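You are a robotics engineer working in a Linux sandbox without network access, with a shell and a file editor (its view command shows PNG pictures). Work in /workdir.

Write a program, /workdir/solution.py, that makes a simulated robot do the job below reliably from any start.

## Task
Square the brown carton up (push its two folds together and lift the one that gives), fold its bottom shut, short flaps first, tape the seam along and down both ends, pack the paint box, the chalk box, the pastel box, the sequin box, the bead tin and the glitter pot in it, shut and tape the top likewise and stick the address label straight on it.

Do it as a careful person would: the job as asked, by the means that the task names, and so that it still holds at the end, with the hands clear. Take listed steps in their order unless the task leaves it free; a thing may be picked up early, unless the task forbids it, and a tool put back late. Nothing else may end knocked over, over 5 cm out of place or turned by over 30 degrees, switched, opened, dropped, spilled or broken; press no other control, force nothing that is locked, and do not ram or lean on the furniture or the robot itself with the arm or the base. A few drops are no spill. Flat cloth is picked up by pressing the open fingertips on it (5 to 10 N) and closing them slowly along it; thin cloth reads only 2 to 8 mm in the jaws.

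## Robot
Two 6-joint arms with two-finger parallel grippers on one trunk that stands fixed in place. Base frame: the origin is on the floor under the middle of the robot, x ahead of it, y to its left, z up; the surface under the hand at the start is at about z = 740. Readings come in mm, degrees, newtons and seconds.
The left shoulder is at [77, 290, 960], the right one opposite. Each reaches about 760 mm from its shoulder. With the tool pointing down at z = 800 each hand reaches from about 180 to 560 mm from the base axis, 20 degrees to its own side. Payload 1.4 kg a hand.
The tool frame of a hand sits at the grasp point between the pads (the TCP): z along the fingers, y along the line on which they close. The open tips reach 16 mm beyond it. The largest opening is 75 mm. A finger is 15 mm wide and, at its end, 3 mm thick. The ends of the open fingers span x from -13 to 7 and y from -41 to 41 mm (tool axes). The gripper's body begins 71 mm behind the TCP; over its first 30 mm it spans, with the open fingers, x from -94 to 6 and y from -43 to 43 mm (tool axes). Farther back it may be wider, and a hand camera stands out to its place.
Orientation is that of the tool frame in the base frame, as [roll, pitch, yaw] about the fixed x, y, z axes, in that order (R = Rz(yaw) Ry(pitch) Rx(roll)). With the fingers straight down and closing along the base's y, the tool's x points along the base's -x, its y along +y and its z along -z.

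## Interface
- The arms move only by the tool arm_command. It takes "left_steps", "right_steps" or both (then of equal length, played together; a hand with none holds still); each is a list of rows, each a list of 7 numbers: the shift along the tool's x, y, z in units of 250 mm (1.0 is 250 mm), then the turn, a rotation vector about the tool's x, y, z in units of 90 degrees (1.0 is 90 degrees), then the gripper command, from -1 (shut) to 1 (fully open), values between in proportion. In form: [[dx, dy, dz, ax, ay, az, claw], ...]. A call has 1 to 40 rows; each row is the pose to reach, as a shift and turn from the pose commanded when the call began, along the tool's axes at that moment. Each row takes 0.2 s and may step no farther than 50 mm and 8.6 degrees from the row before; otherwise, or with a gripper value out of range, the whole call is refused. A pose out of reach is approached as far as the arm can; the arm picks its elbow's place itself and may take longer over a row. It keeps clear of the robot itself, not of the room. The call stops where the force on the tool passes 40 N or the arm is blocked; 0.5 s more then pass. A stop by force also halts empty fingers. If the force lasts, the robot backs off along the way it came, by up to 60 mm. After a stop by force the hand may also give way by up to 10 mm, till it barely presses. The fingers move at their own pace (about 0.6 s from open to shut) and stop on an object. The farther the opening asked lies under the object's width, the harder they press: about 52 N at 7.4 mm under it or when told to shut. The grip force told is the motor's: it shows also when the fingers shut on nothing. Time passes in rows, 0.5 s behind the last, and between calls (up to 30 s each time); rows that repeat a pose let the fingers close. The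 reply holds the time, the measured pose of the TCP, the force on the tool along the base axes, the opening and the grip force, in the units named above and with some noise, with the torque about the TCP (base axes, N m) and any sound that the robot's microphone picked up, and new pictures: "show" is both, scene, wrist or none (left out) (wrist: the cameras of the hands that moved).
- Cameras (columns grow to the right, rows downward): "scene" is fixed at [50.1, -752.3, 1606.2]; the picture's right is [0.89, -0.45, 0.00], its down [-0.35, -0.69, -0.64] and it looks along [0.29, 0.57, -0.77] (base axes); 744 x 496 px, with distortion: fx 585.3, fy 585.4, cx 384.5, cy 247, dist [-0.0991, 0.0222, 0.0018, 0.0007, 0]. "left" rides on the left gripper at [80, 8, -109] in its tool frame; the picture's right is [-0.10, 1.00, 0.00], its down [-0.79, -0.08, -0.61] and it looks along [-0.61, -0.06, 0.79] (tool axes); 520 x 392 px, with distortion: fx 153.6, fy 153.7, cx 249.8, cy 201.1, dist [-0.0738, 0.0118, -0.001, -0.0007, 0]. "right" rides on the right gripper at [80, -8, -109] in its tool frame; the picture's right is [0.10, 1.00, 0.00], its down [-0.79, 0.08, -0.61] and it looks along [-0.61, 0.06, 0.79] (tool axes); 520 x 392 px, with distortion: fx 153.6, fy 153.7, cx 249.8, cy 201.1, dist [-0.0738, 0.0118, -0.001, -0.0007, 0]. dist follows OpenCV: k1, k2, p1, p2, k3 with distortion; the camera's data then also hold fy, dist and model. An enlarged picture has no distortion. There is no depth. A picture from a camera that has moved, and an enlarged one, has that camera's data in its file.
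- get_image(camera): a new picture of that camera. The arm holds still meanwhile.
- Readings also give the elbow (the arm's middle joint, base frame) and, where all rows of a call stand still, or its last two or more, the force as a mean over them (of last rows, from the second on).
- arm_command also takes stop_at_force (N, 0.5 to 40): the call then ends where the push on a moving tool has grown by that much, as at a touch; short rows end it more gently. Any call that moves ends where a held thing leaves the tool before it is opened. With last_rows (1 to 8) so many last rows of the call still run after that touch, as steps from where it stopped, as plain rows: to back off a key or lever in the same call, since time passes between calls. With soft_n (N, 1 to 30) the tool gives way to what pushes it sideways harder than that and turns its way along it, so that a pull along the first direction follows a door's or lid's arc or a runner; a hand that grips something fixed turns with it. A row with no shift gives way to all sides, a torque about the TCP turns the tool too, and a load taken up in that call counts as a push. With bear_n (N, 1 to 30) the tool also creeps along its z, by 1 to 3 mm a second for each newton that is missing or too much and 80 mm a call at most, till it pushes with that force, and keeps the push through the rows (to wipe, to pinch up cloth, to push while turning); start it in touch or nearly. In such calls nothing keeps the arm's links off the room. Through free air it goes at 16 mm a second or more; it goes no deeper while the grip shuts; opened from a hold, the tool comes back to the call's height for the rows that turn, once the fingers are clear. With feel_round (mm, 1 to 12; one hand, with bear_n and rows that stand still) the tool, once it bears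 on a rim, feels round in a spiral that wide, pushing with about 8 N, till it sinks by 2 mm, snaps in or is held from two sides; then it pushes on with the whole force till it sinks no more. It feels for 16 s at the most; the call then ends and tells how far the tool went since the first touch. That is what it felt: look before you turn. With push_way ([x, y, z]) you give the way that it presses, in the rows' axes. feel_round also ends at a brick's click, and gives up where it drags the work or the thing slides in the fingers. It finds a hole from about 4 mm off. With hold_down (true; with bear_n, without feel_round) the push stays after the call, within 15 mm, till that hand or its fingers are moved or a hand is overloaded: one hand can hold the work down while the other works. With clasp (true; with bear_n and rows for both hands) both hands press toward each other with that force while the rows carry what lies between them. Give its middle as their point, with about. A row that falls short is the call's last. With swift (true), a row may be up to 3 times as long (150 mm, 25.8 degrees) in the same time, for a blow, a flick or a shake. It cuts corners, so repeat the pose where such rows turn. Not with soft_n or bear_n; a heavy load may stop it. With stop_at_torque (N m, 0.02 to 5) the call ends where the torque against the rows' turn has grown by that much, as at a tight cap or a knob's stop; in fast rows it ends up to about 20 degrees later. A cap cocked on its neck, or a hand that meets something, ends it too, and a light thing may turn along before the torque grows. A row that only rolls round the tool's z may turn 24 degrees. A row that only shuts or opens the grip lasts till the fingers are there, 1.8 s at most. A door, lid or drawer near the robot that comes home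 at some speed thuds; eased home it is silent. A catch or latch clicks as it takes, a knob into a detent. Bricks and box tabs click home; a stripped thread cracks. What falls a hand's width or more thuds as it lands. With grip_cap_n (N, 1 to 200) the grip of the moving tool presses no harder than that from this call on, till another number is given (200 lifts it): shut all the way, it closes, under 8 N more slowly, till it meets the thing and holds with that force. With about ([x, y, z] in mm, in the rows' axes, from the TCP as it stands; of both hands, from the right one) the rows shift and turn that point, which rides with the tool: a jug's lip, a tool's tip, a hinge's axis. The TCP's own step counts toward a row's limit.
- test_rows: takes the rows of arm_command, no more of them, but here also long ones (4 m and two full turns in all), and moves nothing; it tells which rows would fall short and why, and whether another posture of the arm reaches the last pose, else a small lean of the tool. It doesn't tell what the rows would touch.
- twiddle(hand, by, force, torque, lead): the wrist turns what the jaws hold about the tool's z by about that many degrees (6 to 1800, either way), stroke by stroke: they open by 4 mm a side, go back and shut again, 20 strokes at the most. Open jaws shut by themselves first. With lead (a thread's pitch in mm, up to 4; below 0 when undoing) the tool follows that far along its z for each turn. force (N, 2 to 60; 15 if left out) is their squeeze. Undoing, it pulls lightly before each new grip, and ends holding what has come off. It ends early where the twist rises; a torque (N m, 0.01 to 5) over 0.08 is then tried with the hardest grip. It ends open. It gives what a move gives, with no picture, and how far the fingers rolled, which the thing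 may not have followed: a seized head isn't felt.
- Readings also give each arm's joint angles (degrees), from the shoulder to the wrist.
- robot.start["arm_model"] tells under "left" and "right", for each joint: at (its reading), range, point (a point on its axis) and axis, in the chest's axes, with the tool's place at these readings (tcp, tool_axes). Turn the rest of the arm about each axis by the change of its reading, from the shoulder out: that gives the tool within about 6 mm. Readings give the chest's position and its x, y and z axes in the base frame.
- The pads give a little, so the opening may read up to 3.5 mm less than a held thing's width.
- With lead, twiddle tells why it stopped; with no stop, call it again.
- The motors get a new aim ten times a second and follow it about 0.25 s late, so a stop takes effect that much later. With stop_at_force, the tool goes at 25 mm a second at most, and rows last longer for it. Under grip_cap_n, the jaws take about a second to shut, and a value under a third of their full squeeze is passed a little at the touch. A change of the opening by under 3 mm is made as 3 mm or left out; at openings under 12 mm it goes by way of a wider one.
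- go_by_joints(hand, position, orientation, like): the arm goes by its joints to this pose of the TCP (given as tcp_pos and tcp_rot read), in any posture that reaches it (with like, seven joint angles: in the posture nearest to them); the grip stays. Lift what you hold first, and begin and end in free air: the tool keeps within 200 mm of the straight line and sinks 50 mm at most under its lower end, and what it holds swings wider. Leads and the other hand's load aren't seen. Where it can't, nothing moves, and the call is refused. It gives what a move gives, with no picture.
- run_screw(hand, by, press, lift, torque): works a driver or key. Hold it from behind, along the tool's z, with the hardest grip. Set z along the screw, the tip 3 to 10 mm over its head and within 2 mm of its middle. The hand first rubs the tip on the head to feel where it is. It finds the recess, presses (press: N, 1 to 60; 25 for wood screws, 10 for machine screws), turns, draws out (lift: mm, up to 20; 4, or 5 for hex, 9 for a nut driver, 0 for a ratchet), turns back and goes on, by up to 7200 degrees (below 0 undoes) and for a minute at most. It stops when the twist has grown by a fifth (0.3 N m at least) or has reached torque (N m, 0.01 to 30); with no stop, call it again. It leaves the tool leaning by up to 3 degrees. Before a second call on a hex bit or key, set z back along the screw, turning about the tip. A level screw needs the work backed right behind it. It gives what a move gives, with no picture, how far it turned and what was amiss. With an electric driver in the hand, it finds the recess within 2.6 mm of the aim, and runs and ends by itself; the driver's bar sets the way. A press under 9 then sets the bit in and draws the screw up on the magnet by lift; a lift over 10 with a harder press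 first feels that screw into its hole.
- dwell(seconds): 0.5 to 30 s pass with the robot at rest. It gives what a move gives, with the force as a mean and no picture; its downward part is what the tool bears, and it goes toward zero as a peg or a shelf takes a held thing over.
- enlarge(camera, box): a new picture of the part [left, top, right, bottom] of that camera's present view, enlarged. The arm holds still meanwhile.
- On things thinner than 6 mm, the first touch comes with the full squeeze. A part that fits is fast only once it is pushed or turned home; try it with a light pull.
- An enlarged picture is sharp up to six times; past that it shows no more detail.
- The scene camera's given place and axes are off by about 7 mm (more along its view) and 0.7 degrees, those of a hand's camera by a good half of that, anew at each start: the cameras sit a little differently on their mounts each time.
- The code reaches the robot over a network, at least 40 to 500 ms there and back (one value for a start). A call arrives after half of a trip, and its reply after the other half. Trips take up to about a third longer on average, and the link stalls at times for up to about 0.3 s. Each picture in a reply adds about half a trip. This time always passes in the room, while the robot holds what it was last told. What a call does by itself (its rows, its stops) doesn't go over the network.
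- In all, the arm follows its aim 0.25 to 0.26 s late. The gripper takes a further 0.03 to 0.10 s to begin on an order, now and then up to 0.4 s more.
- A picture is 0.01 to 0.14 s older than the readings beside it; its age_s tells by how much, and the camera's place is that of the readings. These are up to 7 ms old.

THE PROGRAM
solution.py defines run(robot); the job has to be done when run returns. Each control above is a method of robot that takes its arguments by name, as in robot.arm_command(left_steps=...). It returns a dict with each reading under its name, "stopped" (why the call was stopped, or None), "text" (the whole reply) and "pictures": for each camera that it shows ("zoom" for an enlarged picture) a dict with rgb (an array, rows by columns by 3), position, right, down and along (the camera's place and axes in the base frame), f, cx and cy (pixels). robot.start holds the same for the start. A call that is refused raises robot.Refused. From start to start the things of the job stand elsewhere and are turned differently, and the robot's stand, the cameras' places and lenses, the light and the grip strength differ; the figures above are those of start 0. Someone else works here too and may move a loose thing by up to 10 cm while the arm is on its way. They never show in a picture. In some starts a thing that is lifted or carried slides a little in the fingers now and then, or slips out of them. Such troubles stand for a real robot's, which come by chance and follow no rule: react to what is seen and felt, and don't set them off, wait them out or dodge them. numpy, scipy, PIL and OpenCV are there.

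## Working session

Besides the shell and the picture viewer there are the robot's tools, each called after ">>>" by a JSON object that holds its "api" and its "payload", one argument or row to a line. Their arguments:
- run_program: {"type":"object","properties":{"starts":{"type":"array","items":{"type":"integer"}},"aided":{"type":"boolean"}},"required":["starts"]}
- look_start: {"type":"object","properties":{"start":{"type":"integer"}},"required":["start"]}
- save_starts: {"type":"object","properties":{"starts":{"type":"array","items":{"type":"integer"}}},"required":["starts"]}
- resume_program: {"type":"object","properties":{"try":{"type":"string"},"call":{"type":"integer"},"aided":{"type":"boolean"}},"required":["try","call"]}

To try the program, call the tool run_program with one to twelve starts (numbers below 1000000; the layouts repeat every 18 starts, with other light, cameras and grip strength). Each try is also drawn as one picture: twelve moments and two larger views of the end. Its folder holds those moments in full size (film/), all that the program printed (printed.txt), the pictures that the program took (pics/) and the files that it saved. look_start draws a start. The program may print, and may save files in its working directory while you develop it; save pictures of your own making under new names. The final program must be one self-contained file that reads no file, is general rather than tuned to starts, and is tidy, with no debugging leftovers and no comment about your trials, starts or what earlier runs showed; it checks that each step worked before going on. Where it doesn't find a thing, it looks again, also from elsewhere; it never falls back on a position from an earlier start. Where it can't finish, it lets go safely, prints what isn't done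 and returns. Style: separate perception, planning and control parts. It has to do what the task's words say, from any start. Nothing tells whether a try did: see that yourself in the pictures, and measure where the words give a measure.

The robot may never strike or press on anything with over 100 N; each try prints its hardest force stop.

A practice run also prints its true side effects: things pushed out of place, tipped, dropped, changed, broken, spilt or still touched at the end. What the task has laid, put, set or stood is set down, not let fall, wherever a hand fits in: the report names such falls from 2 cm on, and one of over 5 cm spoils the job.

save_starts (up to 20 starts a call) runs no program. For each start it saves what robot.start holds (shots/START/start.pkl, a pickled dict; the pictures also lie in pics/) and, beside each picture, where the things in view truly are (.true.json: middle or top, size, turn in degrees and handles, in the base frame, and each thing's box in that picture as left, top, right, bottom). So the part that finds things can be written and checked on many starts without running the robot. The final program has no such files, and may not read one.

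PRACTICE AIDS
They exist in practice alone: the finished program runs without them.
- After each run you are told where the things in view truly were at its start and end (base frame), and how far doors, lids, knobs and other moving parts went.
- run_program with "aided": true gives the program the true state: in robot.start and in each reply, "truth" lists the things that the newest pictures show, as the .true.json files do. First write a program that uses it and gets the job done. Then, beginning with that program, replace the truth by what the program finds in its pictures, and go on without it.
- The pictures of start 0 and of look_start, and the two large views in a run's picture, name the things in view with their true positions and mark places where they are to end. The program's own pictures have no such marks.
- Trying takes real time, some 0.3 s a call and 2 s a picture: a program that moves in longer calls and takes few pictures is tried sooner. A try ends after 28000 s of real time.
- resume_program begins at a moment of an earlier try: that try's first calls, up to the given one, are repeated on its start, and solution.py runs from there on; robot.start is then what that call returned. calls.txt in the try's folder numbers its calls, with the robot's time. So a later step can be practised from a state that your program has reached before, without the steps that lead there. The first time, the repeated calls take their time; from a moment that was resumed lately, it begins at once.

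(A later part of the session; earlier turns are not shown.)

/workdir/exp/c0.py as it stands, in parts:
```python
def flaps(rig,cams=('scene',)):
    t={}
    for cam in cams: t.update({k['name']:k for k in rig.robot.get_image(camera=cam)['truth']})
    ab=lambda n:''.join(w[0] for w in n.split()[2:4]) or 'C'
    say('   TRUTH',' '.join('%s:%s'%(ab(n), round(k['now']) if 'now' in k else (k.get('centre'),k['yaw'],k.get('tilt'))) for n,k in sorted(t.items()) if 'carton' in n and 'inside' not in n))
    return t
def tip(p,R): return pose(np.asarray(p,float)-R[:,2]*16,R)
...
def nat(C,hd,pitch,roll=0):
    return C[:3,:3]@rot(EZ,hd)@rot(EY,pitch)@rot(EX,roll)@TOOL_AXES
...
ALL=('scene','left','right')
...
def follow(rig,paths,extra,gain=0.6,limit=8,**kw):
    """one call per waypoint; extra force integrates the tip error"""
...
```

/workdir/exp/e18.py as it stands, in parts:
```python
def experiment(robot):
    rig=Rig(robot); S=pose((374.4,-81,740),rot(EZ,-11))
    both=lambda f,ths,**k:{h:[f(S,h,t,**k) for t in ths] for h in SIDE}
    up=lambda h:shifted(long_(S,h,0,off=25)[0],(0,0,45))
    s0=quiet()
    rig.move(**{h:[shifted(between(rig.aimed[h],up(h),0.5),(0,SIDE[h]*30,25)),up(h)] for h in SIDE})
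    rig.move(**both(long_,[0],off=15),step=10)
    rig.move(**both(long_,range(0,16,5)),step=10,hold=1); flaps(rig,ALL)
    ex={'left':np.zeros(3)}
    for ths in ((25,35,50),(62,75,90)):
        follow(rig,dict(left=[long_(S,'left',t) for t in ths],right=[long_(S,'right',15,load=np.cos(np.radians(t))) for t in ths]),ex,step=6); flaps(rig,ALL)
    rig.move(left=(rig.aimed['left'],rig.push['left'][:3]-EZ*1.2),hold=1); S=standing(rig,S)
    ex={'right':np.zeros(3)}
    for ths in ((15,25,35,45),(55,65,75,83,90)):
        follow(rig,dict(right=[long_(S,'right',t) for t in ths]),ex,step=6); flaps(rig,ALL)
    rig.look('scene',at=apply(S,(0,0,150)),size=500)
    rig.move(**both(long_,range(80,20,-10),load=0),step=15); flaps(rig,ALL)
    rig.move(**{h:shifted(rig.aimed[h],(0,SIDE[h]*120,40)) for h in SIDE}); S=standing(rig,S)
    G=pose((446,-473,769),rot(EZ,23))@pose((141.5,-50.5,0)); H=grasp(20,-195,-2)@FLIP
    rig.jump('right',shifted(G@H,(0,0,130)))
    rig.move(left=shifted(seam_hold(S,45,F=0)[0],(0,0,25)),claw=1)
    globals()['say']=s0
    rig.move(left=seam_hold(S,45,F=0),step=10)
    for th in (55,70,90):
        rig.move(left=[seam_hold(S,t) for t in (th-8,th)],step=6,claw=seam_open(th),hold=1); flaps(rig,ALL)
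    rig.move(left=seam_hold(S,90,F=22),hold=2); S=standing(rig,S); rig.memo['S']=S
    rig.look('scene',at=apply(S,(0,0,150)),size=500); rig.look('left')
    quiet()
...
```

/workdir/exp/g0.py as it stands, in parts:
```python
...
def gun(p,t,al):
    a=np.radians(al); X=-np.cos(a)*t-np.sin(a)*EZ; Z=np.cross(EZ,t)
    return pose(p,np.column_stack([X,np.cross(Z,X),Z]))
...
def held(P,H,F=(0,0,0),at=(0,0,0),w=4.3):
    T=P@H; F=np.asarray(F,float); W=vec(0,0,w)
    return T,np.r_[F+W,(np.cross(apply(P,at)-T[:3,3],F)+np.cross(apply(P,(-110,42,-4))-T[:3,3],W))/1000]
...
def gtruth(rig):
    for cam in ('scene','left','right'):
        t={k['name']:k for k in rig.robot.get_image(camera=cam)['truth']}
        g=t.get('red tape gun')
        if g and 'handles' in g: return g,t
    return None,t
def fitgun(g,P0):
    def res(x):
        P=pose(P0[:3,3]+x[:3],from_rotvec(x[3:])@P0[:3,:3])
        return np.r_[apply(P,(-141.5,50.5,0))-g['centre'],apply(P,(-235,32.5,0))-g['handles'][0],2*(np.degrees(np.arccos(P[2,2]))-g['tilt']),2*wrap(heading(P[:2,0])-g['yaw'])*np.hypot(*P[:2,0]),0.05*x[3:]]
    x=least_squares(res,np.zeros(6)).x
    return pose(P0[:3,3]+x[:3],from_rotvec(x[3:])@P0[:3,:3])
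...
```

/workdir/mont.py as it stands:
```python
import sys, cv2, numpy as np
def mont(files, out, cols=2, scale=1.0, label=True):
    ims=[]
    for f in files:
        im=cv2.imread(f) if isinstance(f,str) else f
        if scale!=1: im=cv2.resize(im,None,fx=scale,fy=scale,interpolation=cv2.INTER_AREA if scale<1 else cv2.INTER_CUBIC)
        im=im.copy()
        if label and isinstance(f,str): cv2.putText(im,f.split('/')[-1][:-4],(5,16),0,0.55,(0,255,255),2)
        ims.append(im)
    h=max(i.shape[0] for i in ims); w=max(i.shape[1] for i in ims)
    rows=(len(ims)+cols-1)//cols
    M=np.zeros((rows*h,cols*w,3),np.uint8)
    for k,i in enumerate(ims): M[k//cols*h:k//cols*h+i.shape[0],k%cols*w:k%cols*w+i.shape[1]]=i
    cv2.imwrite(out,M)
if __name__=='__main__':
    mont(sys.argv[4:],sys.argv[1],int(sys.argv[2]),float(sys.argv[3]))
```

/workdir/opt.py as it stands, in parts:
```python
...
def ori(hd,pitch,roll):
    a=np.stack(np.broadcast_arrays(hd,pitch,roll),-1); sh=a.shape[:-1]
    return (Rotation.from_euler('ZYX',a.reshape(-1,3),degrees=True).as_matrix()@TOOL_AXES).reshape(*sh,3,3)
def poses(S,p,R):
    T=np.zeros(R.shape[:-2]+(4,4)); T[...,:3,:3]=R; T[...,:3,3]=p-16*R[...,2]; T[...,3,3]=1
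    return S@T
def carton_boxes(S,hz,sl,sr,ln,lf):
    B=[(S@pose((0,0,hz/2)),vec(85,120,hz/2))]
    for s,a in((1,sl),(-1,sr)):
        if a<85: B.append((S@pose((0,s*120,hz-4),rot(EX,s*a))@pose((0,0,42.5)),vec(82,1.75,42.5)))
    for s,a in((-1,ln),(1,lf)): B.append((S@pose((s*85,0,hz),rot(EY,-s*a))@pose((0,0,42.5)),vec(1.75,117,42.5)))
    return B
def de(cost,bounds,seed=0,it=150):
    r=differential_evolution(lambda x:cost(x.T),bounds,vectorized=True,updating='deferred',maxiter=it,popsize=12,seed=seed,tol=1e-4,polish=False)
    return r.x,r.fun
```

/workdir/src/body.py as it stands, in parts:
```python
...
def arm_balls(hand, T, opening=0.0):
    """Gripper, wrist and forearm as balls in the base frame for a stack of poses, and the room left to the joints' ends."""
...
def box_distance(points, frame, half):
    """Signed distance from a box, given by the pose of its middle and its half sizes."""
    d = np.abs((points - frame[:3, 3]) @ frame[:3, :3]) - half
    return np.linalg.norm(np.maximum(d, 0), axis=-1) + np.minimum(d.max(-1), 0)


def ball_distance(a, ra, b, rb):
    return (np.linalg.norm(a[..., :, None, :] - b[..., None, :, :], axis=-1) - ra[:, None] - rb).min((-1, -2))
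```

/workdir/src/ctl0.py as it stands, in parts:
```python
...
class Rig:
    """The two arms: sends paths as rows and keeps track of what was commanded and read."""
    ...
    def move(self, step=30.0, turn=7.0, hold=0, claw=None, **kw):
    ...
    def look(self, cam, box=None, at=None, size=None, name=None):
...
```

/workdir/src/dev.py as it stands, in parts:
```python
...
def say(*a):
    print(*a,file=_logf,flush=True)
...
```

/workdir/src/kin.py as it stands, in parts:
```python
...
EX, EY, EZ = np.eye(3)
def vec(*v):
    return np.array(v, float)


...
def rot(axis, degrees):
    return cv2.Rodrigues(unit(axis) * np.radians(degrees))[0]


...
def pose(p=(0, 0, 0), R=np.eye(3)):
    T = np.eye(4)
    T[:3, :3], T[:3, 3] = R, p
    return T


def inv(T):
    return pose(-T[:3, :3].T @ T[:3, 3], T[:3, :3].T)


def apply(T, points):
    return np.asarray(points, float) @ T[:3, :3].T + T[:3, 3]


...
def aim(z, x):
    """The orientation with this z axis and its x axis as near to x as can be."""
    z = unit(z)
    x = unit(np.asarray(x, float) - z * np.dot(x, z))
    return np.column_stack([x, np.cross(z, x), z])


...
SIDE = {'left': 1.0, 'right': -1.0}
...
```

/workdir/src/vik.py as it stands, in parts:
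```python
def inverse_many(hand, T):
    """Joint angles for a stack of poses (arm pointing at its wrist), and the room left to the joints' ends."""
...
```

>>> {"api": "resume_program", "payload": {
  "try": "031_start4",
  "call": 169,
  "aided": true
}}

```text
start 4: the program ran to its end; ended at 311 s after 77 calls; force stops 0; side effects: order carton front bottom is still touched; order gun is still touched; picture: runs/036_start4/film.png
truly, at the start (base frame, mm): brown carton middle [441.0, -61.0, 742.0], turned -110.0 degrees; paint box middle [465.0, 187.0, 754.0], turned 158.0 degrees; brown carton inside top [400.0, -45.0, 828.0], turned -110.0 degrees; chalk box middle [345.0, 187.0, 751.0], turned -102.0 degrees; pastel box middle [447.0, 299.0, 750.0], turned -51.0 degrees; sequin box middle [589.0, 113.0, 752.0], turned 129.0 degrees; bead tin middle [569.0, 216.0, 752.0], turned -116.0 degrees; glitter pot middle [677.0, 190.0, 756.0], turned 167.0 degrees; address label middle [681.0, -525.0, 815.0], turned -95.0 degrees; wooden gift tray middle [350.0, 480.0, 755.0], turned -90.0 degrees; round tape measure middle [394.0, 658.0, 752.0], turned 90.0 degrees; brown carton back bottom flap middle [294.0, -187.0, 752.0], turned to 0.0 degrees (shut 90.0, open 0.0); ribbon roll middle [220.0, 658.0, 753.0], turned 90.0 degrees; needle case middle [451.0, 658.0, 763.0], turned 90.0 degrees; brown carton right bottom flap middle [285.0, -221.0, 745.0], turned to -0.0 degrees (shut 90.0, open 0.0); brown carton back wall middle [382.0, -220.0, 752.0], turned to 178.0 degrees (shut 90.0, open 0.0)
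truly, at the end (base frame, mm): brown carton middle [238.0, -47.0, 876.0], turned -113.0 degrees; brown carton inside top [318.0, -81.0, 921.0], turned -113.0 degrees; chalk box middle [345.0, 187.0, 751.0], turned -102.0 degrees; sequin box middle [589.0, 113.0, 752.0], turned 129.0 degrees; bead tin middle [569.0, 216.0, 752.0], turned -116.0 degrees; glitter pot middle [677.0, 190.0, 756.0], turned 167.0 degrees; address label middle [681.0, -525.0, 815.0], turned -95.0 degrees; brown carton left bottom flap middle [350.0, -6.0, 920.0], turned to 93.9 degrees (shut 90.0, open 0.0); brown carton left wall middle [366.0, 34.0, 876.0], turned to 91.5 degrees (shut 90.0, open 0.0); red tape gun middle [247.0, -284.0, 1036.0], turned -75.0 degrees; brown carton front bottom flap middle [278.0, -64.0, 927.0], turned to 90.4 degrees (shut 90.0, open 0.0); brown carton back bottom flap middle [395.0, -107.0, 970.0], turned to 7.7 degrees (shut 90.0, open 0.0); brown carton left top flap middle [366.0, 33.0, 786.0], turned to 1.0 degrees (shut 90.0, open 0.0); brown carton back wall middle [400.0, -110.0, 877.0], turned to 88.5 degrees (shut 90.0, open 0.0); brown carton right bottom flap middle [288.0, -151.0, 921.0], turned to 93.4 degrees (shut 90.0, open 0.0); brown carton front top flap middle [241.0, -49.0, 783.0], turned to 3.8 degrees (shut 90.0, open 0.0)
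truly, parts that move: brown carton back bottom flap turns from 90 (shut) to 0 (open) degrees: 0 at the start, -1.4 to 21 on the way, 7.7 at the end; brown carton right bottom flap turns from 90 (shut) to 0 (open) degrees: -0 at the start, -0 to 100.4 on the way, 93.4 at the end; brown carton back wall turns from 90 (shut) to 0 (open) degrees: 178 at the start, 88.4 to 178 on the way, 88.5 at the end; brown carton left bottom flap turns from 90 (shut) to 0 (open) degrees: 100 at the start, 93.9 to 100 on the way, 93.9 at the end; brown carton front bottom flap turns from 90 (shut) to 0 (open) degrees: -1.4 at the start, -1.4 to 90.5 on the way, 90.4 at the end; brown carton left wall turns from 90 (shut) to 0 (open) degrees: 87.7 at the start, 87.7 to 91.6 on the way, 91.5 at the end; brown carton right wall turns from 90 (shut) to 0 (open) degrees: 87.7 at the start, 87.7 to 91.6 on the way, 91.5 at the end; brown carton left top flap turns from 90 (shut) to 0 (open) degrees: 1.1 at the start, 1 to 1.1 on the way, 1 at the end
```

```bash
cd /workdir && W=150 ./show 3 0.7
```

```text
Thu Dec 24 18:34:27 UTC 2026
   TRUTH C:([292.0, -66.0, 876.0], -101.0, 90) bb:12 bt:1 bw:92 fb:14 ft:0 lb:94 lt:1 lw:88 rb:94 rt:0 rw:88 C:([737.0, -164.0, 873.0], -87.0, 0)
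   f l err [5. 0. 1.] extra [ 1.  -0.5 -0.2]
   f l err [ 5.  1. -0.] extra [ 2.  -0.9 -0.5]
   f l err [4. 2. 0.] extra [ 2.6 -1.1 -0.6]
   TRUTH C:([299.0, -72.0, 876.0], -100.0, 90) bb:13 bt:3 bw:92 fb:45 ft:-1 lb:94 lt:1 lw:88 rb:94 rt:0 rw:88 C:([737.0, -164.0, 873.0], -87.0, 0)
   f l err [-2. -1. -1.] extra [ 2.3 -1.  -0.6]
   f l err [-2. -4.  4.] extra [ 2.  -1.2 -0.4]
   f l err [-1. -2.  1.] extra [ 1.8 -1.3 -0.3]
   TRUTH C:([290.0, -70.0, 876.0], -100.0, 90) bb:7 bt:0 bw:92 fb:90 ft:5 lb:94 lt:1 lw:88 rb:94 rt:0 rw:88 C:([737.0, -164.0, 873.0], -87.0, 0)
   TRUTH C:([290.0, -70.0, 876.0], -100.0, 90) bb:7 bt:0 bw:92 fb:90 ft:5 lb:94 lt:1 lw:88 rb:94 rt:0 rw:88 C:([737.0, -164.0, 873.0], -87.0, 0)
   f r err [ 2. -2.  2.] extra [ 0.  -0.4  0.3]
   f r err [-1. -1. -0.] extra [-0.  -0.5  0.4]
   f r err [-7.  0. -3.] extra [-0.6 -0.5  0.1]
   f r err [-10.   2.  -2.] extra [-1.4 -0.4  0. ]
   TRUTH C:([275.0, -68.0, 874.0], -100.0, 89) bb:14 bt:-1 bw:92 fb:90 ft:14 lb:94 lt:1 lw:88 rb:94 rt:0 rw:88 C:([737.0, -164.0, 873.0], -87.0, 0)
   f r err [-16.   4.  -3.] extra [-2.7 -0.1 -0. ]
   f r err [-20.   5.  -7.] extra [-4.3  0.4 -0.5]
   f r err [-25.   5.  -9.] extra [-6.2  0.9 -1. ]
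   f r err [10.  4. 10.] extra [-5.5  1.1 -0. ]
   f r err [8. 5. 5.] extra [-4.8  1.7  0.1]
   TRUTH C:([226.0, -42.0, 876.0], -110.0, 90) bb:10 bt:-2 bw:90 fb:90 ft:6 lb:94 lt:1 lw:90 rb:94 rt:0 rw:90 C:([737.0, -164.0, 873.0], -87.0, 0)
   TRUTH C:([232.0, -49.0, 876.0], -111.0, 90) bb:8 bt:0 bw:88 fb:53 ft:3 lb:94 lt:1 lw:92 rb:93 rw:92
   TRUTH C:([232.0, -49.0, 876.0], -111.0, 90) bb:8 bt:0 bw:88 fb:53 ft:3 lb:94 lt:1 lw:92 rb:93 rw:92
move 218 l [349.  17. 995.] err [0. 0. 2.] 0d F [ 3.1 -0.2  1.8] o 74.6 
move 219 l [342.  29. 966.] err [ -7.  13. -19.] 5d F [-1.   0.8  0.8] o 60.7 
   TRUTH C:([232.0, -49.0, 876.0], -111.0, 90) bb:8 bt:0 bw:88 fb:66 ft:3 lb:94 lt:1 lw:92 rb:93
move 223 l [342.  27. 951.] err [ -6.  13. -19.] 5d F [0.4 0.5 3.3] o 42.6 
   TRUTH C:([237.0, -48.0, 876.0], -112.0, 90) bb:8 bt:0 bw:88 fb:81 ft:3 lb:94 lt:1 lw:92 rb:93
move 227 l [340.  25. 942.] err [-7. 12. -6.] 4d F [-1.6  2.6  9.1] o 31.7 
   TRUTH C:([240.0, -48.0, 876.0], -113.0, 90) bb:8 bt:0 bw:88 fb:90 ft:3 lb:94 lt:1 lw:92 rb:93
move 231 l [339.  26. 940.] err [-8. 14. -7.] 4d F [-0.6  1.1 19. ] o 31.7 
   TRUTH C:([239.0, -47.0, 876.0], -113.0, 90) bb:8 bt:0 bw:88 fb:90 ft:3 lb:94 lt:1 lw:92 rb:93
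   roller [ 263.8 -241.2  893. ] alpha 88 tilt 91 vs read [12.9 -0.5 14.8] [] carton [238.0, -47.0, 876.0]
```

View /workdir/tmp/a.png

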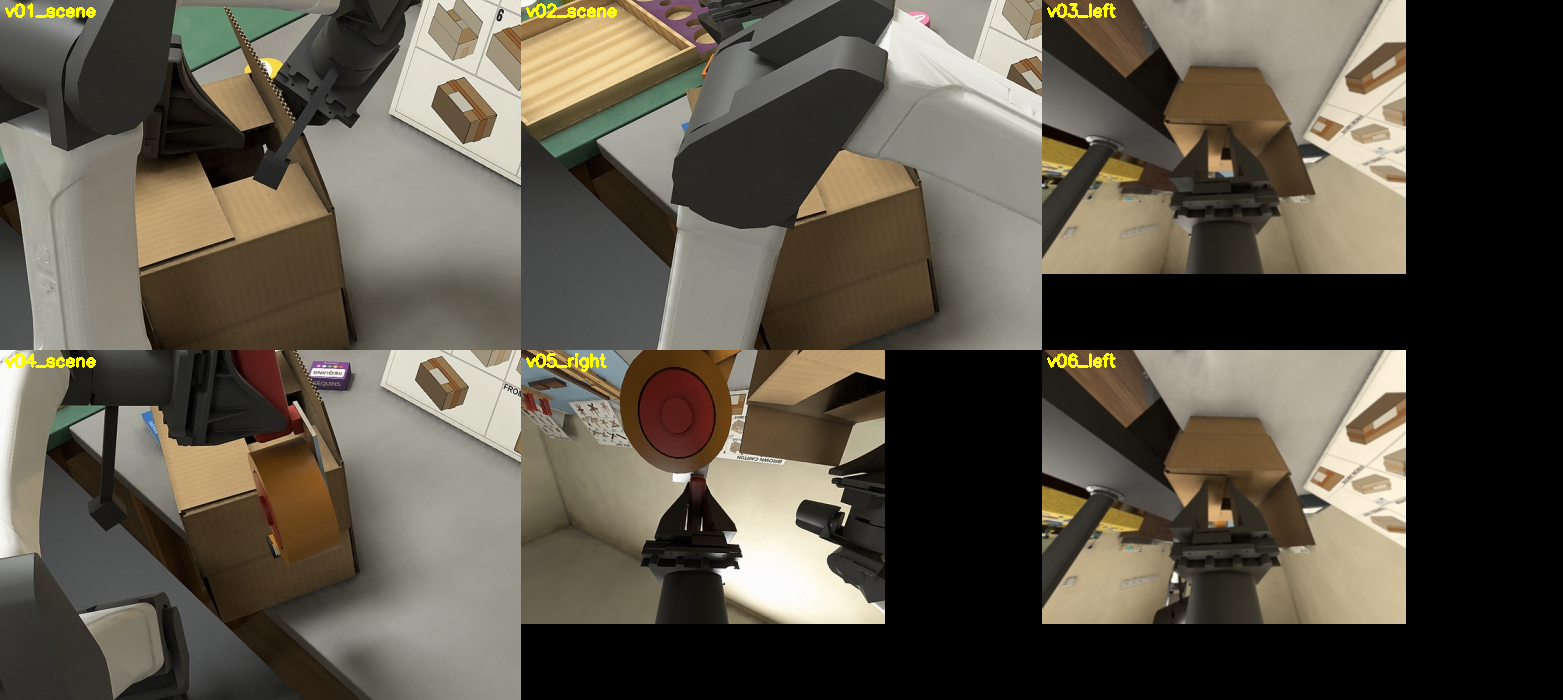

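```bash
cd /workdir
cat > tmp/k6.py <<'EOF'
from tools import *
def edge(S,h,near,th,tilt,hz,r=60,deep=18):
    s=SIDE[h]; f=-1 if near else 1
    R=aim(vec(0,-s*np.cos(np.radians(tilt)),-np.sin(np.radians(tilt))),-EZ)
    T=pose(vec(0,s*(119-deep),r)-R[:,2]*16,R)
    return S@pose((f*84,0,hz),rot(EY,-f*th))@T
for c,yaw in (((374,-81),-11),((374,-81),0),((375,0),0),((375,-40),-5),((375,-40),5),((400,-110),-10)):
  S=pose((*c,740),rot(EZ,yaw))
  for h,near in (('left',1),('right',0),('left',0),('right',1)):
    o=[]
    for tilt in (-20,-10,0,10,20,30,40):
        m=[]
        for hz in (187.5,101):
            q,mm=inverse_many(h,np.array([edge(S,h,near,th,tilt,hz) for th in range(0,81,10)])); m.append(mm.min())
        o.append('%3d:%4.0f/%-4.0f'%(tilt,*m))
    print(c,yaw,h[0],'near' if near else 'far ',*o)
EOF
./py tmp/k6.py
```

```text
(374, -81) -11 l near -20: -77/-88  -10: -60/-75    0:   2/0     10: -37/-28   20: -58/-30   30: -45/-27   40: -20/-20 
(374, -81) -11 r far  -20: -91/-91  -10: -92/-91    0: -62/-62   10:   4/-28   20:  -0/-39   30:  -2/-48   40:  -5/-54 
(374, -81) -11 l far  -20: -91/-89  -10: -88/-89    0:   2/-4    10:   9/-2    20:  14/-6    30:  13/-9    40:   9/-11 
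(374, -81) -11 r near -20: -91/-88  -10: -90/-87    0: -62/-62   10: -23/-11   20: -27/-16   30: -32/-22   40: -38/-28 
(374, -81) 0 l near -20: -57/-74  -10: -24/-50    0:   8/-8    10:   5/5     20:   2/2     30: -37/-28   40: -38/-25 
(374, -81) 0 r far  -20: -91/-92  -10: -89/-80    0: -62/-62   10: -56/-56   20:   1/-8    30:   7/-24   40:   3/-34 
(374, -81) 0 l far  -20: -88/-89  -10: -33/-46    0:   3/-16   10:   5/-16   20:   5/-18   30:   7/-19   40:   9/-18 
(374, -81) 0 r near -20: -91/-90  -10: -66/-59    0: -62/-62   10: -36/-26   20: -40/-31   30: -45/-37   40: -52/-43 
(375, 0) 0 l near -20: -90/-91  -10: -80/-89    0:   1/-11   10: -25/-15   20: -35/-25   30: -43/-34   40: -52/-44 
(375, 0) 0 r far  -20: -91/-90  -10: -87/-87    0:   0/-19   10:   6/-17   20:   5/-23   30:   5/-27   40:   5/-30 
(375, 0) 0 l far  -20: -91/-90  -10: -87/-87    0:   0/-19   10:   6/-17   20:   5/-23   30:   5/-27   40:   5/-30 
(375, 0) 0 r near -20: -90/-91  -10: -80/-89    0:   1/-11   10: -25/-15   20: -35/-25   30: -43/-34   40: -52/-44 
(375, -40) -5 l near -20: -84/-88  -10: -66/-83    0:   2/-6    10: -27/-17   20: -41/-32   30: -53/-46   40: -39/-44 
(375, -40) -5 r far  -20: -91/-91  -10: -90/-90    0:  -4/-25   10:   5/-22   20:   2/-30   30:   2/-37   40:   1/-41 
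(375, -40) -5 l far  -20: -92/-89  -10: -87/-90    0:   2/-12   10:   9/-11   20:   9/-15   30:   8/-19   40:   9/-20 
(375, -40) -5 r near -20: -89/-90  -10: -90/-88    0:  -1/-16   10: -25/-14   20: -31/-21   30: -37/-27   40: -44/-35 
(375, -40) 5 l near -20: -66/-85  -10: -29/-61    0:   3/-15   10:   4/4     20:   2/3     30: -29/-19   40: -42/-33 
(375, -40) 5 r far  -20: -91/-92  -10: -91/-90    0: -66/-62   10: -22/-22   20:   3/-8    30:   7/-19   40:   7/-26 
(375, -40) 5 l far  -20: -88/-88  -10: -43/-57    0:  -3/-23   10:  -0/-25   20:   1/-28   30:   2/-29   40:   6/-27 
(375, -40) 5 r near -20: -88/-88  -10: -91/-88    0: -62/-62   10: -40/-31   20: -45/-36   30: -52/-44   40: -64/-40 
(400, -110) -10 l near -20: -61/-73  -10: -37/-53    0:   6/5     10:  -0/-0    20: -23/-10   30: -14/-15   40: -19/-19 
(400, -110) -10 r far  -20: -91/-90  -10: -90/-85    0: -62/-62   10:  -3/-3    20:  10/-21   30:   5/-32   40:   1/-40 
(400, -110) -10 l far  -20: -89/-82  -10: -84/-89    0:   5/1     10:  11/2     20:  17/-0    30:  10/-3    40:  -7/-3  
(400, -110) -10 r near -20: -90/-92  -10: -90/-90    0: -62/-62   10: -32/-22   20: -36/-26   30: -41/-32   40: -47/-38 
```

```bash
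cd /workdir && cat opt.py tmp/o1.py src/vik.py
```

```text
from tools import *
exec(open('exp/c0.py').read())
from scipy.optimize import differential_evolution
def ori(hd,pitch,roll):
    a=np.stack(np.broadcast_arrays(hd,pitch,roll),-1); sh=a.shape[:-1]
    return (Rotation.from_euler('ZYX',a.reshape(-1,3),degrees=True).as_matrix()@TOOL_AXES).reshape(*sh,3,3)
def poses(S,p,R):
    T=np.zeros(R.shape[:-2]+(4,4)); T[...,:3,:3]=R; T[...,:3,3]=p-16*R[...,2]; T[...,3,3]=1
    return S@T
def carton_boxes(S,hz,sl,sr,ln,lf):
    B=[(S@pose((0,0,hz/2)),vec(85,120,hz/2))]
    for s,a in((1,sl),(-1,sr)):
        if a<85: B.append((S@pose((0,s*120,hz-4),rot(EX,s*a))@pose((0,0,42.5)),vec(82,1.75,42.5)))
    for s,a in((-1,ln),(1,lf)): B.append((S@pose((s*85,0,hz),rot(EY,-s*a))@pose((0,0,42.5)),vec(1.75,117,42.5)))
    return B
def de(cost,bounds,seed=0,it=150):
    r=differential_evolution(lambda x:cost(x.T),bounds,vectorized=True,updating='deferred',maxiter=it,popsize=12,seed=seed,tol=1e-4,polish=False)
    return r.x,r.fun
from opt import *
# long flaps: knots at th=0,40,85 for each hand
for hz in (187.5,102.5):
  for yaw in (-10,25):
    S=pose((375,-90,740),rot(EZ,yaw)); ths=[0,20,40,60,85]; kn=[0,40,85]
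    far='right' if yaw<10 else 'left'
    def ev(x):
        x=x.reshape(-1,2,3,3); M=[];Cc=[];D=[]
        for th in ths:
            w=np.array([np.interp(th,kn,e) for e in np.eye(3)]); t=np.radians(th); B=carton_boxes(S,hz,90,90,th,th); bl={}
            for i,h in enumerate(SIDE):
                s=-1 if h==far else 1; d=vec(s*np.sin(t),0,np.cos(t)); n=vec(-s*np.cos(t),0,np.sin(t))
                a=np.einsum('k,nkj->nj',w,x[:,i]); T=poses(S,vec(-s*86,0,hz)+d*70+n*5,ori(*a.T))
                c,r,m=arm_balls(h,T); bl[h]=(c,r); M.append(m)
                Cc.append(np.min([(box_distance(c[:,6:],*b)-r[6:]).min(1) for b in B],0))
            D.append(ball_distance(*bl['left'],*bl['right']))
        return np.min(M,0),np.min(Cc,0),np.min(D,0),np.abs(np.diff(x,axis=2)).sum((1,2,3))
    def cost(x):
        m,c,d,v=ev(x); return -np.minimum(np.minimum(m,2*c),np.minimum(d,25))+0.01*v
    x,f=de(cost,[(-120,0),(0,90),(-150,150)]*3+[(0,120),(0,90),(-150,150)]*3,it=250)
    print(hz,yaw,far,[v.round() for v in ev(x[None])],x.round().reshape(2,9))

def inverse_many(hand, T):
    """Joint angles for a stack of poses (arm pointing at its wrist), and the room left to the joints' ends."""
    s = SIDE[hand]
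    R = T[..., :3, :3] @ TOOL_AXES.T
    w = T[..., :3, 3] - R @ HAND - vec(60, 300 * s, 960)
    azimuth = np.arctan2(w[..., 1], w[..., 0])
    c, n = np.cos(azimuth)[..., None], np.sin(azimuth)[..., None]
    ahead, across = c * R[..., 0, :] + n * R[..., 1, :], c * R[..., 1, :] - n * R[..., 0, :]
    pitch = np.arctan2(-R[..., 2, 0], ahead[..., 0])
    x = np.hypot(w[..., 0], w[..., 1]) - 20 - WRIST * np.cos(pitch)
    z = w[..., 2] + WRIST * np.sin(pitch)
    fore = np.linalg.norm(FOREARM)
    cos_bend = (x * x + z * z - UPPER_ARM ** 2 - fore ** 2) / (2 * UPPER_ARM * fore)
    bend = np.arccos(np.clip(cos_bend, -1, 1))
    q2 = np.arctan2(x, z) - np.arctan2(fore * np.sin(bend), UPPER_ARM + fore * np.cos(bend))
    q3 = bend + np.arctan2(FOREARM[2], FOREARM[0])
    q = np.degrees(np.stack([-s * azimuth, q2, q3, pitch - q2 - q3 + np.pi / 2, np.pi / 2 + s * np.arcsin(np.clip(across[..., 0], -1, 1)),
                             -s * np.arctan2(-across[..., 2], across[..., 1])], -1))
    q[..., 3] = wrap(q[..., 3])
    room = np.minimum(q - JOINT_RANGE[:, 0], JOINT_RANGE[:, 1] - q).min(-1)
    return q, np.where(cos_bend > 1, -20 * (cos_bend - 1) - 5, np.minimum(room, np.degrees(bend) / 2))
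```

```bash
cd /workdir && cat > tmp/o2.py <<'EOF'
from opt import *
def fp(s,th,y,hz,r=62,off=5):
    t=np.radians(th); return vec(-s*86,y,hz)+vec(s*np.sin(t),0,np.cos(t))*r+vec(-s*np.cos(t),0,np.sin(t))*off
for hz in (187.5,102.5):
 for y in (-60,-90):
  Ss=[pose((375,-81,740),rot(EZ,-11)),pose((375,-10,740),rot(EZ,0))]
  def ev(x):
    M=[];Cc=[];D=[]
    for S in Ss:
      for tn,tf in ((0,0),(15,15),(15,45),(15,70),(15,90),(40,90),(65,90),(90,90)):
        B=carton_boxes(S,hz,90,90,tn,tf); bl={}
        for i,(h,s,th) in enumerate((('left',1,tn),('right',-1,tf))):
            T=poses(S,fp(s,th,y,hz),ori(*x[:,3*i:3*i+3].T)); c,r,m=arm_balls(h,T); bl[h]=(c,r); M.append(m)
            Cc.append(np.min([(box_distance(c[:,6:],*b)-r[6:]).min(1) for b in B],0))
        D.append(ball_distance(bl['left'][0][:,2:],bl['left'][1][2:],*bl['right']))
    return np.min(M,0),np.min(Cc,0),np.min(D,0)
  def cost(x):
    m,c,d=ev(x); return -np.minimum(np.minimum(m,2*c),np.minimum(d,25))
  x,f=de(cost,[(-90,0),(15,80),(-120,120),(30,130),(35,90),(-120,120)],it=60)
  print(hz,y,[v.round() for v in ev(x[None])],x.round())
EOF
time ./py tmp/o2.py
```

```text
187.5 -60 [array([26.]), array([13.]), array([29.])] [-57.  45.  58.  70.  56.  11.]
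187.5 -90 [array([30.]), array([13.]), array([35.])] [-33.  19.   2.  53.  59.  35.]
102.5 -60 [array([33.]), array([13.]), array([37.])] [-34.  27.  40.  77.  55.  22.]
102.5 -90 [array([28.]), array([13.]), array([40.])] [-44.  23.   2.  78.  63.  50.]
real	0m45.462s
user	0m37.836s
sys	0m7.780s
```

```bash
cd /workdir && cat >> exp/c0.py <<'EOF'
def long_(S,h,th,off=4,load=1,hz=187.5,r=62,y=-75):
    s=SIDE[h]; t=np.radians(th); d=vec(s*np.sin(t),0,np.cos(t)); n=vec(-s*np.cos(t),0,np.sin(t))
    R=nat(np.eye(4),*{'left':(-36,22,10),'right':(68,57,25)}[h])
    if h=='right': off+=np.interp(th,[0,25],[6,0])
    F=load*(260+1.5*th)/r*np.clip(th/15,0,1)
    return S@tip(vec(-s*86,y,hz)+d*r+n*off,R),-S[:3,:3]@n*F
EOF
python3 - <<'EOF'
s=open('exp/e18.py').read()
a=s.index("    ex={'left':np.zeros(3)}"); b=s.index("    rig.look('scene',at=apply(S,(0,0,150)),size=500)")
s=s[:a]+"""    ex={'right':np.zeros(3)}
    for ths in ((15,25,35,45),(55,65,75,83,90)):
        follow(rig,dict(right=[long_(S,'right',t) for t in ths],left=[long_(S,'left',15,load=np.cos(np.radians(t))) for t in ths]),ex,step=6,gain=0.4); flaps(rig,ALL)
    rig.move(right=(rig.aimed['right'],rig.push['right'][:3]+vec(-2,0,-6)),hold=1); flaps(rig,ALL)
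    ex={'left':np.zeros(3)}
    for ths in ((15,25,35,45),(55,65,75,83,90)):
        follow(rig,dict(left=[long_(S,'left',t) for t in ths]),ex,step=6,gain=0.4); flaps(rig,ALL)
"""+s[b:]
open('exp/e18.py','w').write(s)
EOF
R=31:169 ./b exp/g0.py exp/c0.py exp/e18.py
```

```text
resume 031_start4 169
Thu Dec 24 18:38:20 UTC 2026
```

>>> {"api": "resume_program", "payload": {
  "try": "031_start4",
  "call": 169,
  "aided": true
}}

```text
start 4: the program ran to its end; ended at 313 s after 80 calls; force stops 0; side effects: order carton back bottom is still touched; order carton front bottom is still touched; order gun is still touched; picture: runs/037_start4/film.png
truly, at the start (base frame, mm): brown carton middle [441.0, -61.0, 742.0], turned -110.0 degrees; paint box middle [465.0, 187.0, 754.0], turned 158.0 degrees; brown carton inside top [400.0, -45.0, 828.0], turned -110.0 degrees; chalk box middle [345.0, 187.0, 751.0], turned -102.0 degrees; pastel box middle [447.0, 299.0, 750.0], turned -51.0 degrees; sequin box middle [589.0, 113.0, 752.0], turned 129.0 degrees; bead tin middle [569.0, 216.0, 752.0], turned -116.0 degrees; glitter pot middle [677.0, 190.0, 756.0], turned 167.0 degrees; address label middle [681.0, -525.0, 815.0], turned -95.0 degrees; wooden gift tray middle [350.0, 480.0, 755.0], turned -90.0 degrees; round tape measure middle [394.0, 658.0, 752.0], turned 90.0 degrees; brown carton back bottom flap middle [294.0, -187.0, 752.0], turned to 0.0 degrees (shut 90.0, open 0.0); ribbon roll middle [220.0, 658.0, 753.0], turned 90.0 degrees; needle case middle [451.0, 658.0, 763.0], turned 90.0 degrees; brown carton right bottom flap middle [285.0, -221.0, 745.0], turned to -0.0 degrees (shut 90.0, open 0.0); brown carton back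 wall middle [382.0, -220.0, 752.0], turned to 178.0 degrees (shut 90.0, open 0.0)
truly, at the end (base frame, mm): brown carton middle [318.0, -68.0, 876.0], turned -105.0 degrees; brown carton inside top [401.0, -91.0, 921.0], turned -105.0 degrees; chalk box middle [345.0, 187.0, 751.0], turned -102.0 degrees; pastel box middle [448.0, 300.0, 750.0], turned -50.0 degrees; sequin box middle [589.0, 113.0, 752.0], turned 129.0 degrees; address label middle [681.0, -525.0, 815.0], turned -95.0 degrees; brown carton left bottom flap middle [421.0, -16.0, 920.0], turned to 93.8 degrees (shut 90.0, open 0.0); red tape gun middle [351.0, -306.0, 1035.0], turned -84.0 degrees; brown carton left wall middle [433.0, 25.0, 876.0], turned to 88.9 degrees (shut 90.0, open 0.0); brown carton front bottom flap middle [359.0, -79.0, 927.0], turned to 90.4 degrees (shut 90.0, open 0.0); brown carton back bottom flap middle [443.0, -106.0, 927.0], turned to 90.6 degrees (shut 90.0, open 0.0); brown carton back wall middle [484.0, -117.0, 876.0], turned to 91.1 degrees (shut 90.0, open 0.0); brown carton left top flap middle [433.0, 24.0, 786.0], turned to 1.0 degrees (shut 90.0, open 0.0); brown carton right bottom flap middle [381.0, -169.0, 919.0], turned to 96.2 degrees (shut 90.0, open 0.0); brown carton front top flap middle [318.0, -68.0, 783.0], turned to 0.5 degrees (shut 90.0, open 0.0); brown carton right wall middle [369.0, -210.0, 876.0], turned to 88.9 degrees (shut 90.0, open 0.0)
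truly, parts that move: brown carton back bottom flap turns from 90 (shut) to 0 (open) degrees: 0 at the start, -1.4 to 90.6 on the way, 90.6 at the end; brown carton right bottom flap turns from 90 (shut) to 0 (open) degrees: -0 at the start, -0 to 100.4 on the way, 96.2 at the end; brown carton back wall turns from 90 (shut) to 0 (open) degrees: 178 at the start, 90.3 to 178 on the way, 91.1 at the end; brown carton left bottom flap turns from 90 (shut) to 0 (open) degrees: 100 at the start, 93.8 to 100 on the way, 93.8 at the end; brown carton front bottom flap turns from 90 (shut) to 0 (open) degrees: -1.4 at the start, -1.4 to 90.4 on the way, 90.4 at the end; brown carton left wall turns from 90 (shut) to 0 (open) degrees: 87.7 at the start, 87.7 to 89.7 on the way, 88.9 at the end; brown carton right wall turns from 90 (shut) to 0 (open) degrees: 87.7 at the start, 87.7 to 89.7 on the way, 88.9 at the end; brown carton left top flap turns from 90 (shut) to 0 (open) degrees: 1.1 at the start, 1 to 1.1 on the way, 1 at the end
```

```bash
cd /workdir && W=110 ./show 3 0.7
```

```text
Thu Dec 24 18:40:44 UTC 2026
   TRUTH C:([295.0, -66.0, 876.0], -102.0, 90) bb:17 bt:1 bw:92 fb:12 ft:0 lb:96 lw:88 rb:96 rt:0 rw:88
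   f r err [5. 4. 5.] extra [0.2 0.2 0.3]
   f r err [-3.  5.  2.] extra [0.  0.5 0.4]
   f r err [-9.  6. -2.] extra [-0.4  0.9  0.3]
   f r err [-9.  6. -4.] extra [-0.8  1.3  0.1]
   TRUTH C:([294.0, -66.0, 876.0], -102.0, 90) bb:31 bt:1 bw:92 fb:12 ft:0 lb:94 lt:1 lw:88 rb:94 rt:0 rw:88
   f r err [-4.  3. -0.] extra [-0.9  1.5  0.1]
   f r err [ 1. -3.  2.] extra [-0.9  1.3  0.3]
   f r err [ 3. -4.  2.] extra [-0.9  0.9  0.6]
   f r err [ 2. -3.  1.] extra [-0.8  0.6  0.8]
   f r err [ 1. -2.  1.] extra [-0.8  0.4  0.9]
   TRUTH C:([297.0, -67.0, 876.0], -102.0, 90) bb:87 bt:3 bw:92 fb:8 ft:0 lb:94 lt:1 lw:88 rb:94 rt:0 rw:88
   TRUTH C:([295.0, -67.0, 876.0], -102.0, 90) bb:90 bt:3 bw:92 fb:8 ft:0 lb:94 lw:88 rb:94 rt:0 rw:88
   f l err [5. 2. 2.] extra [0.3 0.1 0.1]
   f l err [8. 1. 1.] extra [ 1.1 -0.3 -0.1]
   f l err [ 7.  2. -2.] extra [ 1.8 -0.7 -0.4]
   f l err [ 4.  3. -5.] extra [ 2.2 -0.8 -0.7]
   TRUTH C:([310.0, -71.0, 876.0], -102.0, 91) bb:90 bw:92 fb:26 ft:-2 lb:94 lt:1 lw:88 rb:94 rt:0 rw:88
   f l err [ 2.  3. -6.] extra [ 2.5 -0.9 -1. ]
   f l err [ 2.  4. -8.] extra [ 2.7 -1.  -1.4]
   f l err [  5.   4. -16.] extra [ 3.6 -1.6 -2.3]
   f l err [  5.   6. -23.] extra [ 4.6 -2.3 -3.4]
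   f l err [-8. -3.  1.] extra [ 3.8 -2.1 -3.1]
   TRUTH C:([306.0, -70.0, 876.0], -104.0, 90) bb:90 bw:91 fb:90 ft:4 lb:94 lw:89 rb:94 rt:0 rw:89 C:([737.0, 
   TRUTH C:([311.0, -71.0, 876.0], -104.0, 90) bb:53 bt:2 bw:90 fb:48 ft:1 lb:94 lt:1 lw:90 rb:94 rt:0 rw:90
   TRUTH C:([311.0, -71.0, 876.0], -104.0, 90) bb:53 bw:90 fb:48 ft:1 lb:94 lt:1 lw:90 rb:94 rt:0 rw:90
move 221 l [419.   6. 991.] err [-0.  0. -2.] 0d F [ 1.1 -1.4  1.1] o 74.6 
move 222 l [413.  14. 970.] err [ -6.  10. -14.] 4d F [-1.2  1.   2.7] o 60.7 
   TRUTH C:([316.0, -69.0, 876.0], -106.0, 90) bb:68 bt:2 bw:90 fb:59 ft:1 lb:94 lt:1 lw:90 rb:94
move 226 l [413.  13. 957.] err [ -5.   9. -13.] 3d F [-0.1  0.5  6.2] o 42.6 
   TRUTH C:([316.0, -68.0, 876.0], -105.0, 90) bb:79 bt:2 bw:91 fb:76 ft:1 lb:94 lt:1 lw:89 rb:94
move 230 l [413.  10. 942.] err [-5.  9. -5.] 3d F [-2.   2.1  8.3] o 31.4 
   TRUTH C:([317.0, -68.0, 876.0], -105.0, 90) bb:90 bt:2 bw:91 fb:90 ft:1 lb:94 lt:1 lw:89 rb:94
move 234 l [413.  11. 939.] err [-5. 10. -8.] 3d F [-2.1  1.1 18.4] o 31.4 
   TRUTH C:([317.0, -68.0, 876.0], -105.0, 90) bb:90 bt:2 bw:91 fb:90 ft:1 lb:94 lt:1 lw:89 rb:95
   roller [ 364.4 -263.9  891.6] alpha 87 tilt 91 vs read [15.5 -3.1 13.9] [] carton [318.0, -68.0, 876.0]
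```

View /workdir/tmp/a.png

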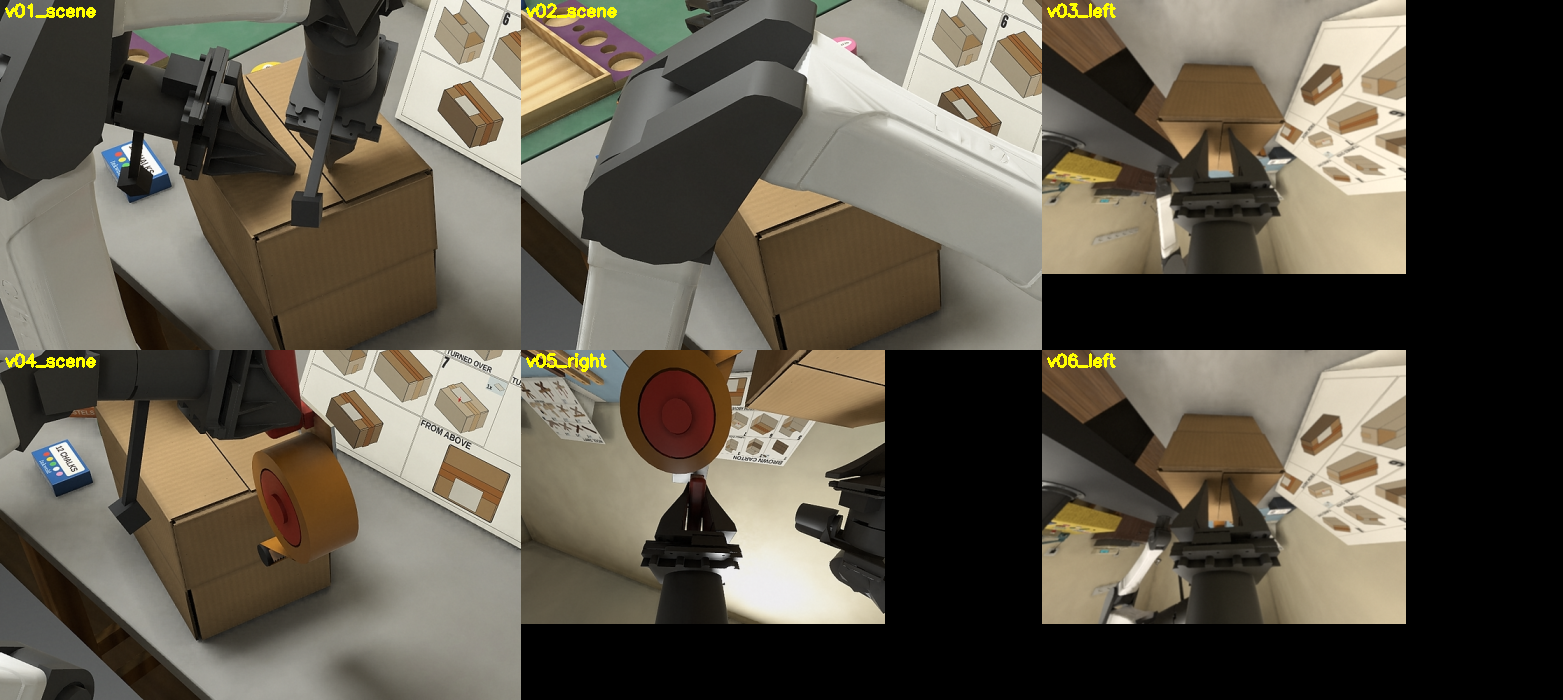

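```bash
cd /workdir
cat > exp/e19.py <<'EOF'
def experiment(robot):
    rig=Rig(robot); S=rig.memo['S']; H=rig.memo['H']; t=S[:3,1]; top=189.5
    def at(y,z,al=88,F=(0,0)): return held(gun(apply(S,(0,y,z)),t,al),H,F=t*F[0]+EZ*F[1],w=3.7)
    def see(p=None):
        global say
        g,tt=gtruth(rig); P=fitgun(g,rig.read['right']@inv(H)); say('  roller',apply(inv(S),P[:3,3]),'F',S[:3,:3].T@rig.force['right'],[n for n in tt if 'tape' in n or 'strip' in n],tt.get('brown carton',{}).get('centre'),rig.reply['text'].count('sound'))
        if p is not None: rig.look('scene',at=apply(S,p),size=260)
    rig.move(right=at(-150,135),step=10,hold=1); see()
    rig.move(right=at(-134,135,F=(5,0)),step=4,hold=3); see((0,-120,160))
    rig.move(right=at(-134,160,F=(5,2)),step=4,hold=1); see((0,-120,160))
    rig.move(right=at(-134,top-2,F=(4,2)),step=4,hold=1); see((0,-120,160))
    rig.move(right=[at(-122-12*np.cos(a),top+12*np.sin(a),F=(4*np.cos(a)+2*np.sin(a),-5*np.sin(a)+2*np.cos(a))) for a in np.radians([30,60,90])],step=3,hold=1); see((0,-120,160))
    rig.move(right=at(-80,top+12,F=(2,-6)),step=5,hold=1); see((0,-100,170))
    rig.move(right=at(-35,top+12,F=(2,-6)),step=5,hold=1); see((0,-80,170))
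EOF
R=37: ./b exp/g0.py exp/c0.py exp/e19.py
```

```text
resume 037_start4 249
EXC wargs)
           ~~~~~~^^^^^^^^^^^^^^^^^^^^^^^^^^^^^^
  File "solution.py", line 459, in res
    return np.r_[apply(P,(-141.5,50.5,0))-g['centre'],apply(P,(-235,32.5,0))-g['handles'][0],2*(np.degrees(np.arccos(P[2,2]))-g['tilt']),2*wrap(heading(P[:2,0])-g['yaw'])*np.hypot(*P[:2,0]),0.05*x[3:]
                                          ~^^^^^^^^^^
TypeError: 'NoneType' object is not subscriptable

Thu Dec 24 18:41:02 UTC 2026
```

>>> {"api": "resume_program", "payload": {
  "try": "037_start4",
  "call": 249,
  "aided": true
}}

```text
start 4: the program ran to its end; ended at 337 s after 20 calls; force stops 0; side effects: order carton back bottom is still touched; order carton front bottom is still touched; order gun is still touched; picture: runs/038_start4/film.png
truly, at the start (base frame, mm): brown carton middle [441.0, -61.0, 742.0], turned -110.0 degrees; paint box middle [465.0, 187.0, 754.0], turned 158.0 degrees; brown carton inside top [400.0, -45.0, 828.0], turned -110.0 degrees; chalk box middle [345.0, 187.0, 751.0], turned -102.0 degrees; pastel box middle [447.0, 299.0, 750.0], turned -51.0 degrees; sequin box middle [589.0, 113.0, 752.0], turned 129.0 degrees; bead tin middle [569.0, 216.0, 752.0], turned -116.0 degrees; glitter pot middle [677.0, 190.0, 756.0], turned 167.0 degrees; address label middle [681.0, -525.0, 815.0], turned -95.0 degrees; wooden gift tray middle [350.0, 480.0, 755.0], turned -90.0 degrees; round tape measure middle [394.0, 658.0, 752.0], turned 90.0 degrees; brown carton back bottom flap middle [294.0, -187.0, 752.0], turned to 0.0 degrees (shut 90.0, open 0.0); ribbon roll middle [220.0, 658.0, 753.0], turned 90.0 degrees; needle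 case middle [451.0, 658.0, 763.0], turned 90.0 degrees; brown carton right bottom flap middle [285.0, -221.0, 745.0], turned to -0.0 degrees (shut 90.0, open 0.0); brown carton back wall middle [382.0, -220.0, 752.0], turned to 178.0 degrees (shut 90.0, open 0.0)
truly, at the end (base frame, mm): brown carton middle [320.0, -52.0, 889.0], turned -106.0 degrees; brown carton inside top [405.0, -70.0, 933.0], turned -106.0 degrees; chalk box middle [345.0, 187.0, 751.0], turned -102.0 degrees; pastel box middle [448.0, 300.0, 750.0], turned -50.0 degrees; glitter pot middle [677.0, 190.0, 756.0], turned 167.0 degrees; address label middle [681.0, -525.0, 815.0], turned -95.0 degrees; brown carton left bottom flap middle [425.0, 4.0, 920.0], turned to 98.9 degrees (shut 90.0, open 0.0); red tape gun middle [351.0, -207.0, 1057.0], turned -123.0 degrees; brown carton left wall middle [436.0, 41.0, 875.0], turned to 89.2 degrees (shut 90.0, open 0.0); brown carton front bottom flap middle [363.0, -58.0, 939.0], turned to 90.7 degrees (shut 90.0, open 0.0); brown carton back bottom flap middle [447.0, -83.0, 939.0], turned to 90.5 degrees (shut 90.0, open 0.0); brown carton back wall middle [487.0, -100.0, 889.0], turned to 90.8 degrees (shut 90.0, open 0.0); brown carton right bottom flap middle [384.0, -147.0, 940.0], turned to 95.9 degrees (shut 90.0, open 0.0); brown carton left top flap middle [433.0, 30.0, 786.0], turned to 1.0 degrees (shut 90.0, open 0.0); brown carton right wall middle [371.0, -193.0, 903.0], turned to 89.2 degrees (shut 90.0, open 0.0); brown carton front top flap middle [318.0, -62.0, 796.0], turned to 1.6 degrees (shut 90.0, open 0.0)
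truly, parts that move: brown carton back bottom flap turns from 90 (shut) to 0 (open) degrees: 0 at the start, -1.4 to 90.6 on the way, 90.5 at the end; brown carton right bottom flap turns from 90 (shut) to 0 (open) degrees: -0 at the start, -0 to 100.4 on the way, 95.9 at the end; brown carton back wall turns from 90 (shut) to 0 (open) degrees: 178 at the start, 90.3 to 178 on the way, 90.8 at the end; brown carton left bottom flap turns from 90 (shut) to 0 (open) degrees: 100 at the start, 93.8 to 100 on the way, 98.9 at the end; brown carton front bottom flap turns from 90 (shut) to 0 (open) degrees: -1.4 at the start, -1.4 to 90.7 on the way, 90.7 at the end; brown carton left wall turns from 90 (shut) to 0 (open) degrees: 87.7 at the start, 87.7 to 89.7 on the way, 89.2 at the end; brown carton right wall turns from 90 (shut) to 0 (open) degrees: 87.7 at the start, 87.7 to 89.7 on the way, 89.2 at the end; brown carton left top flap turns from 90 (shut) to 0 (open) degrees: 1.1 at the start, 1 to 1.1 on the way, 1 at the end
```

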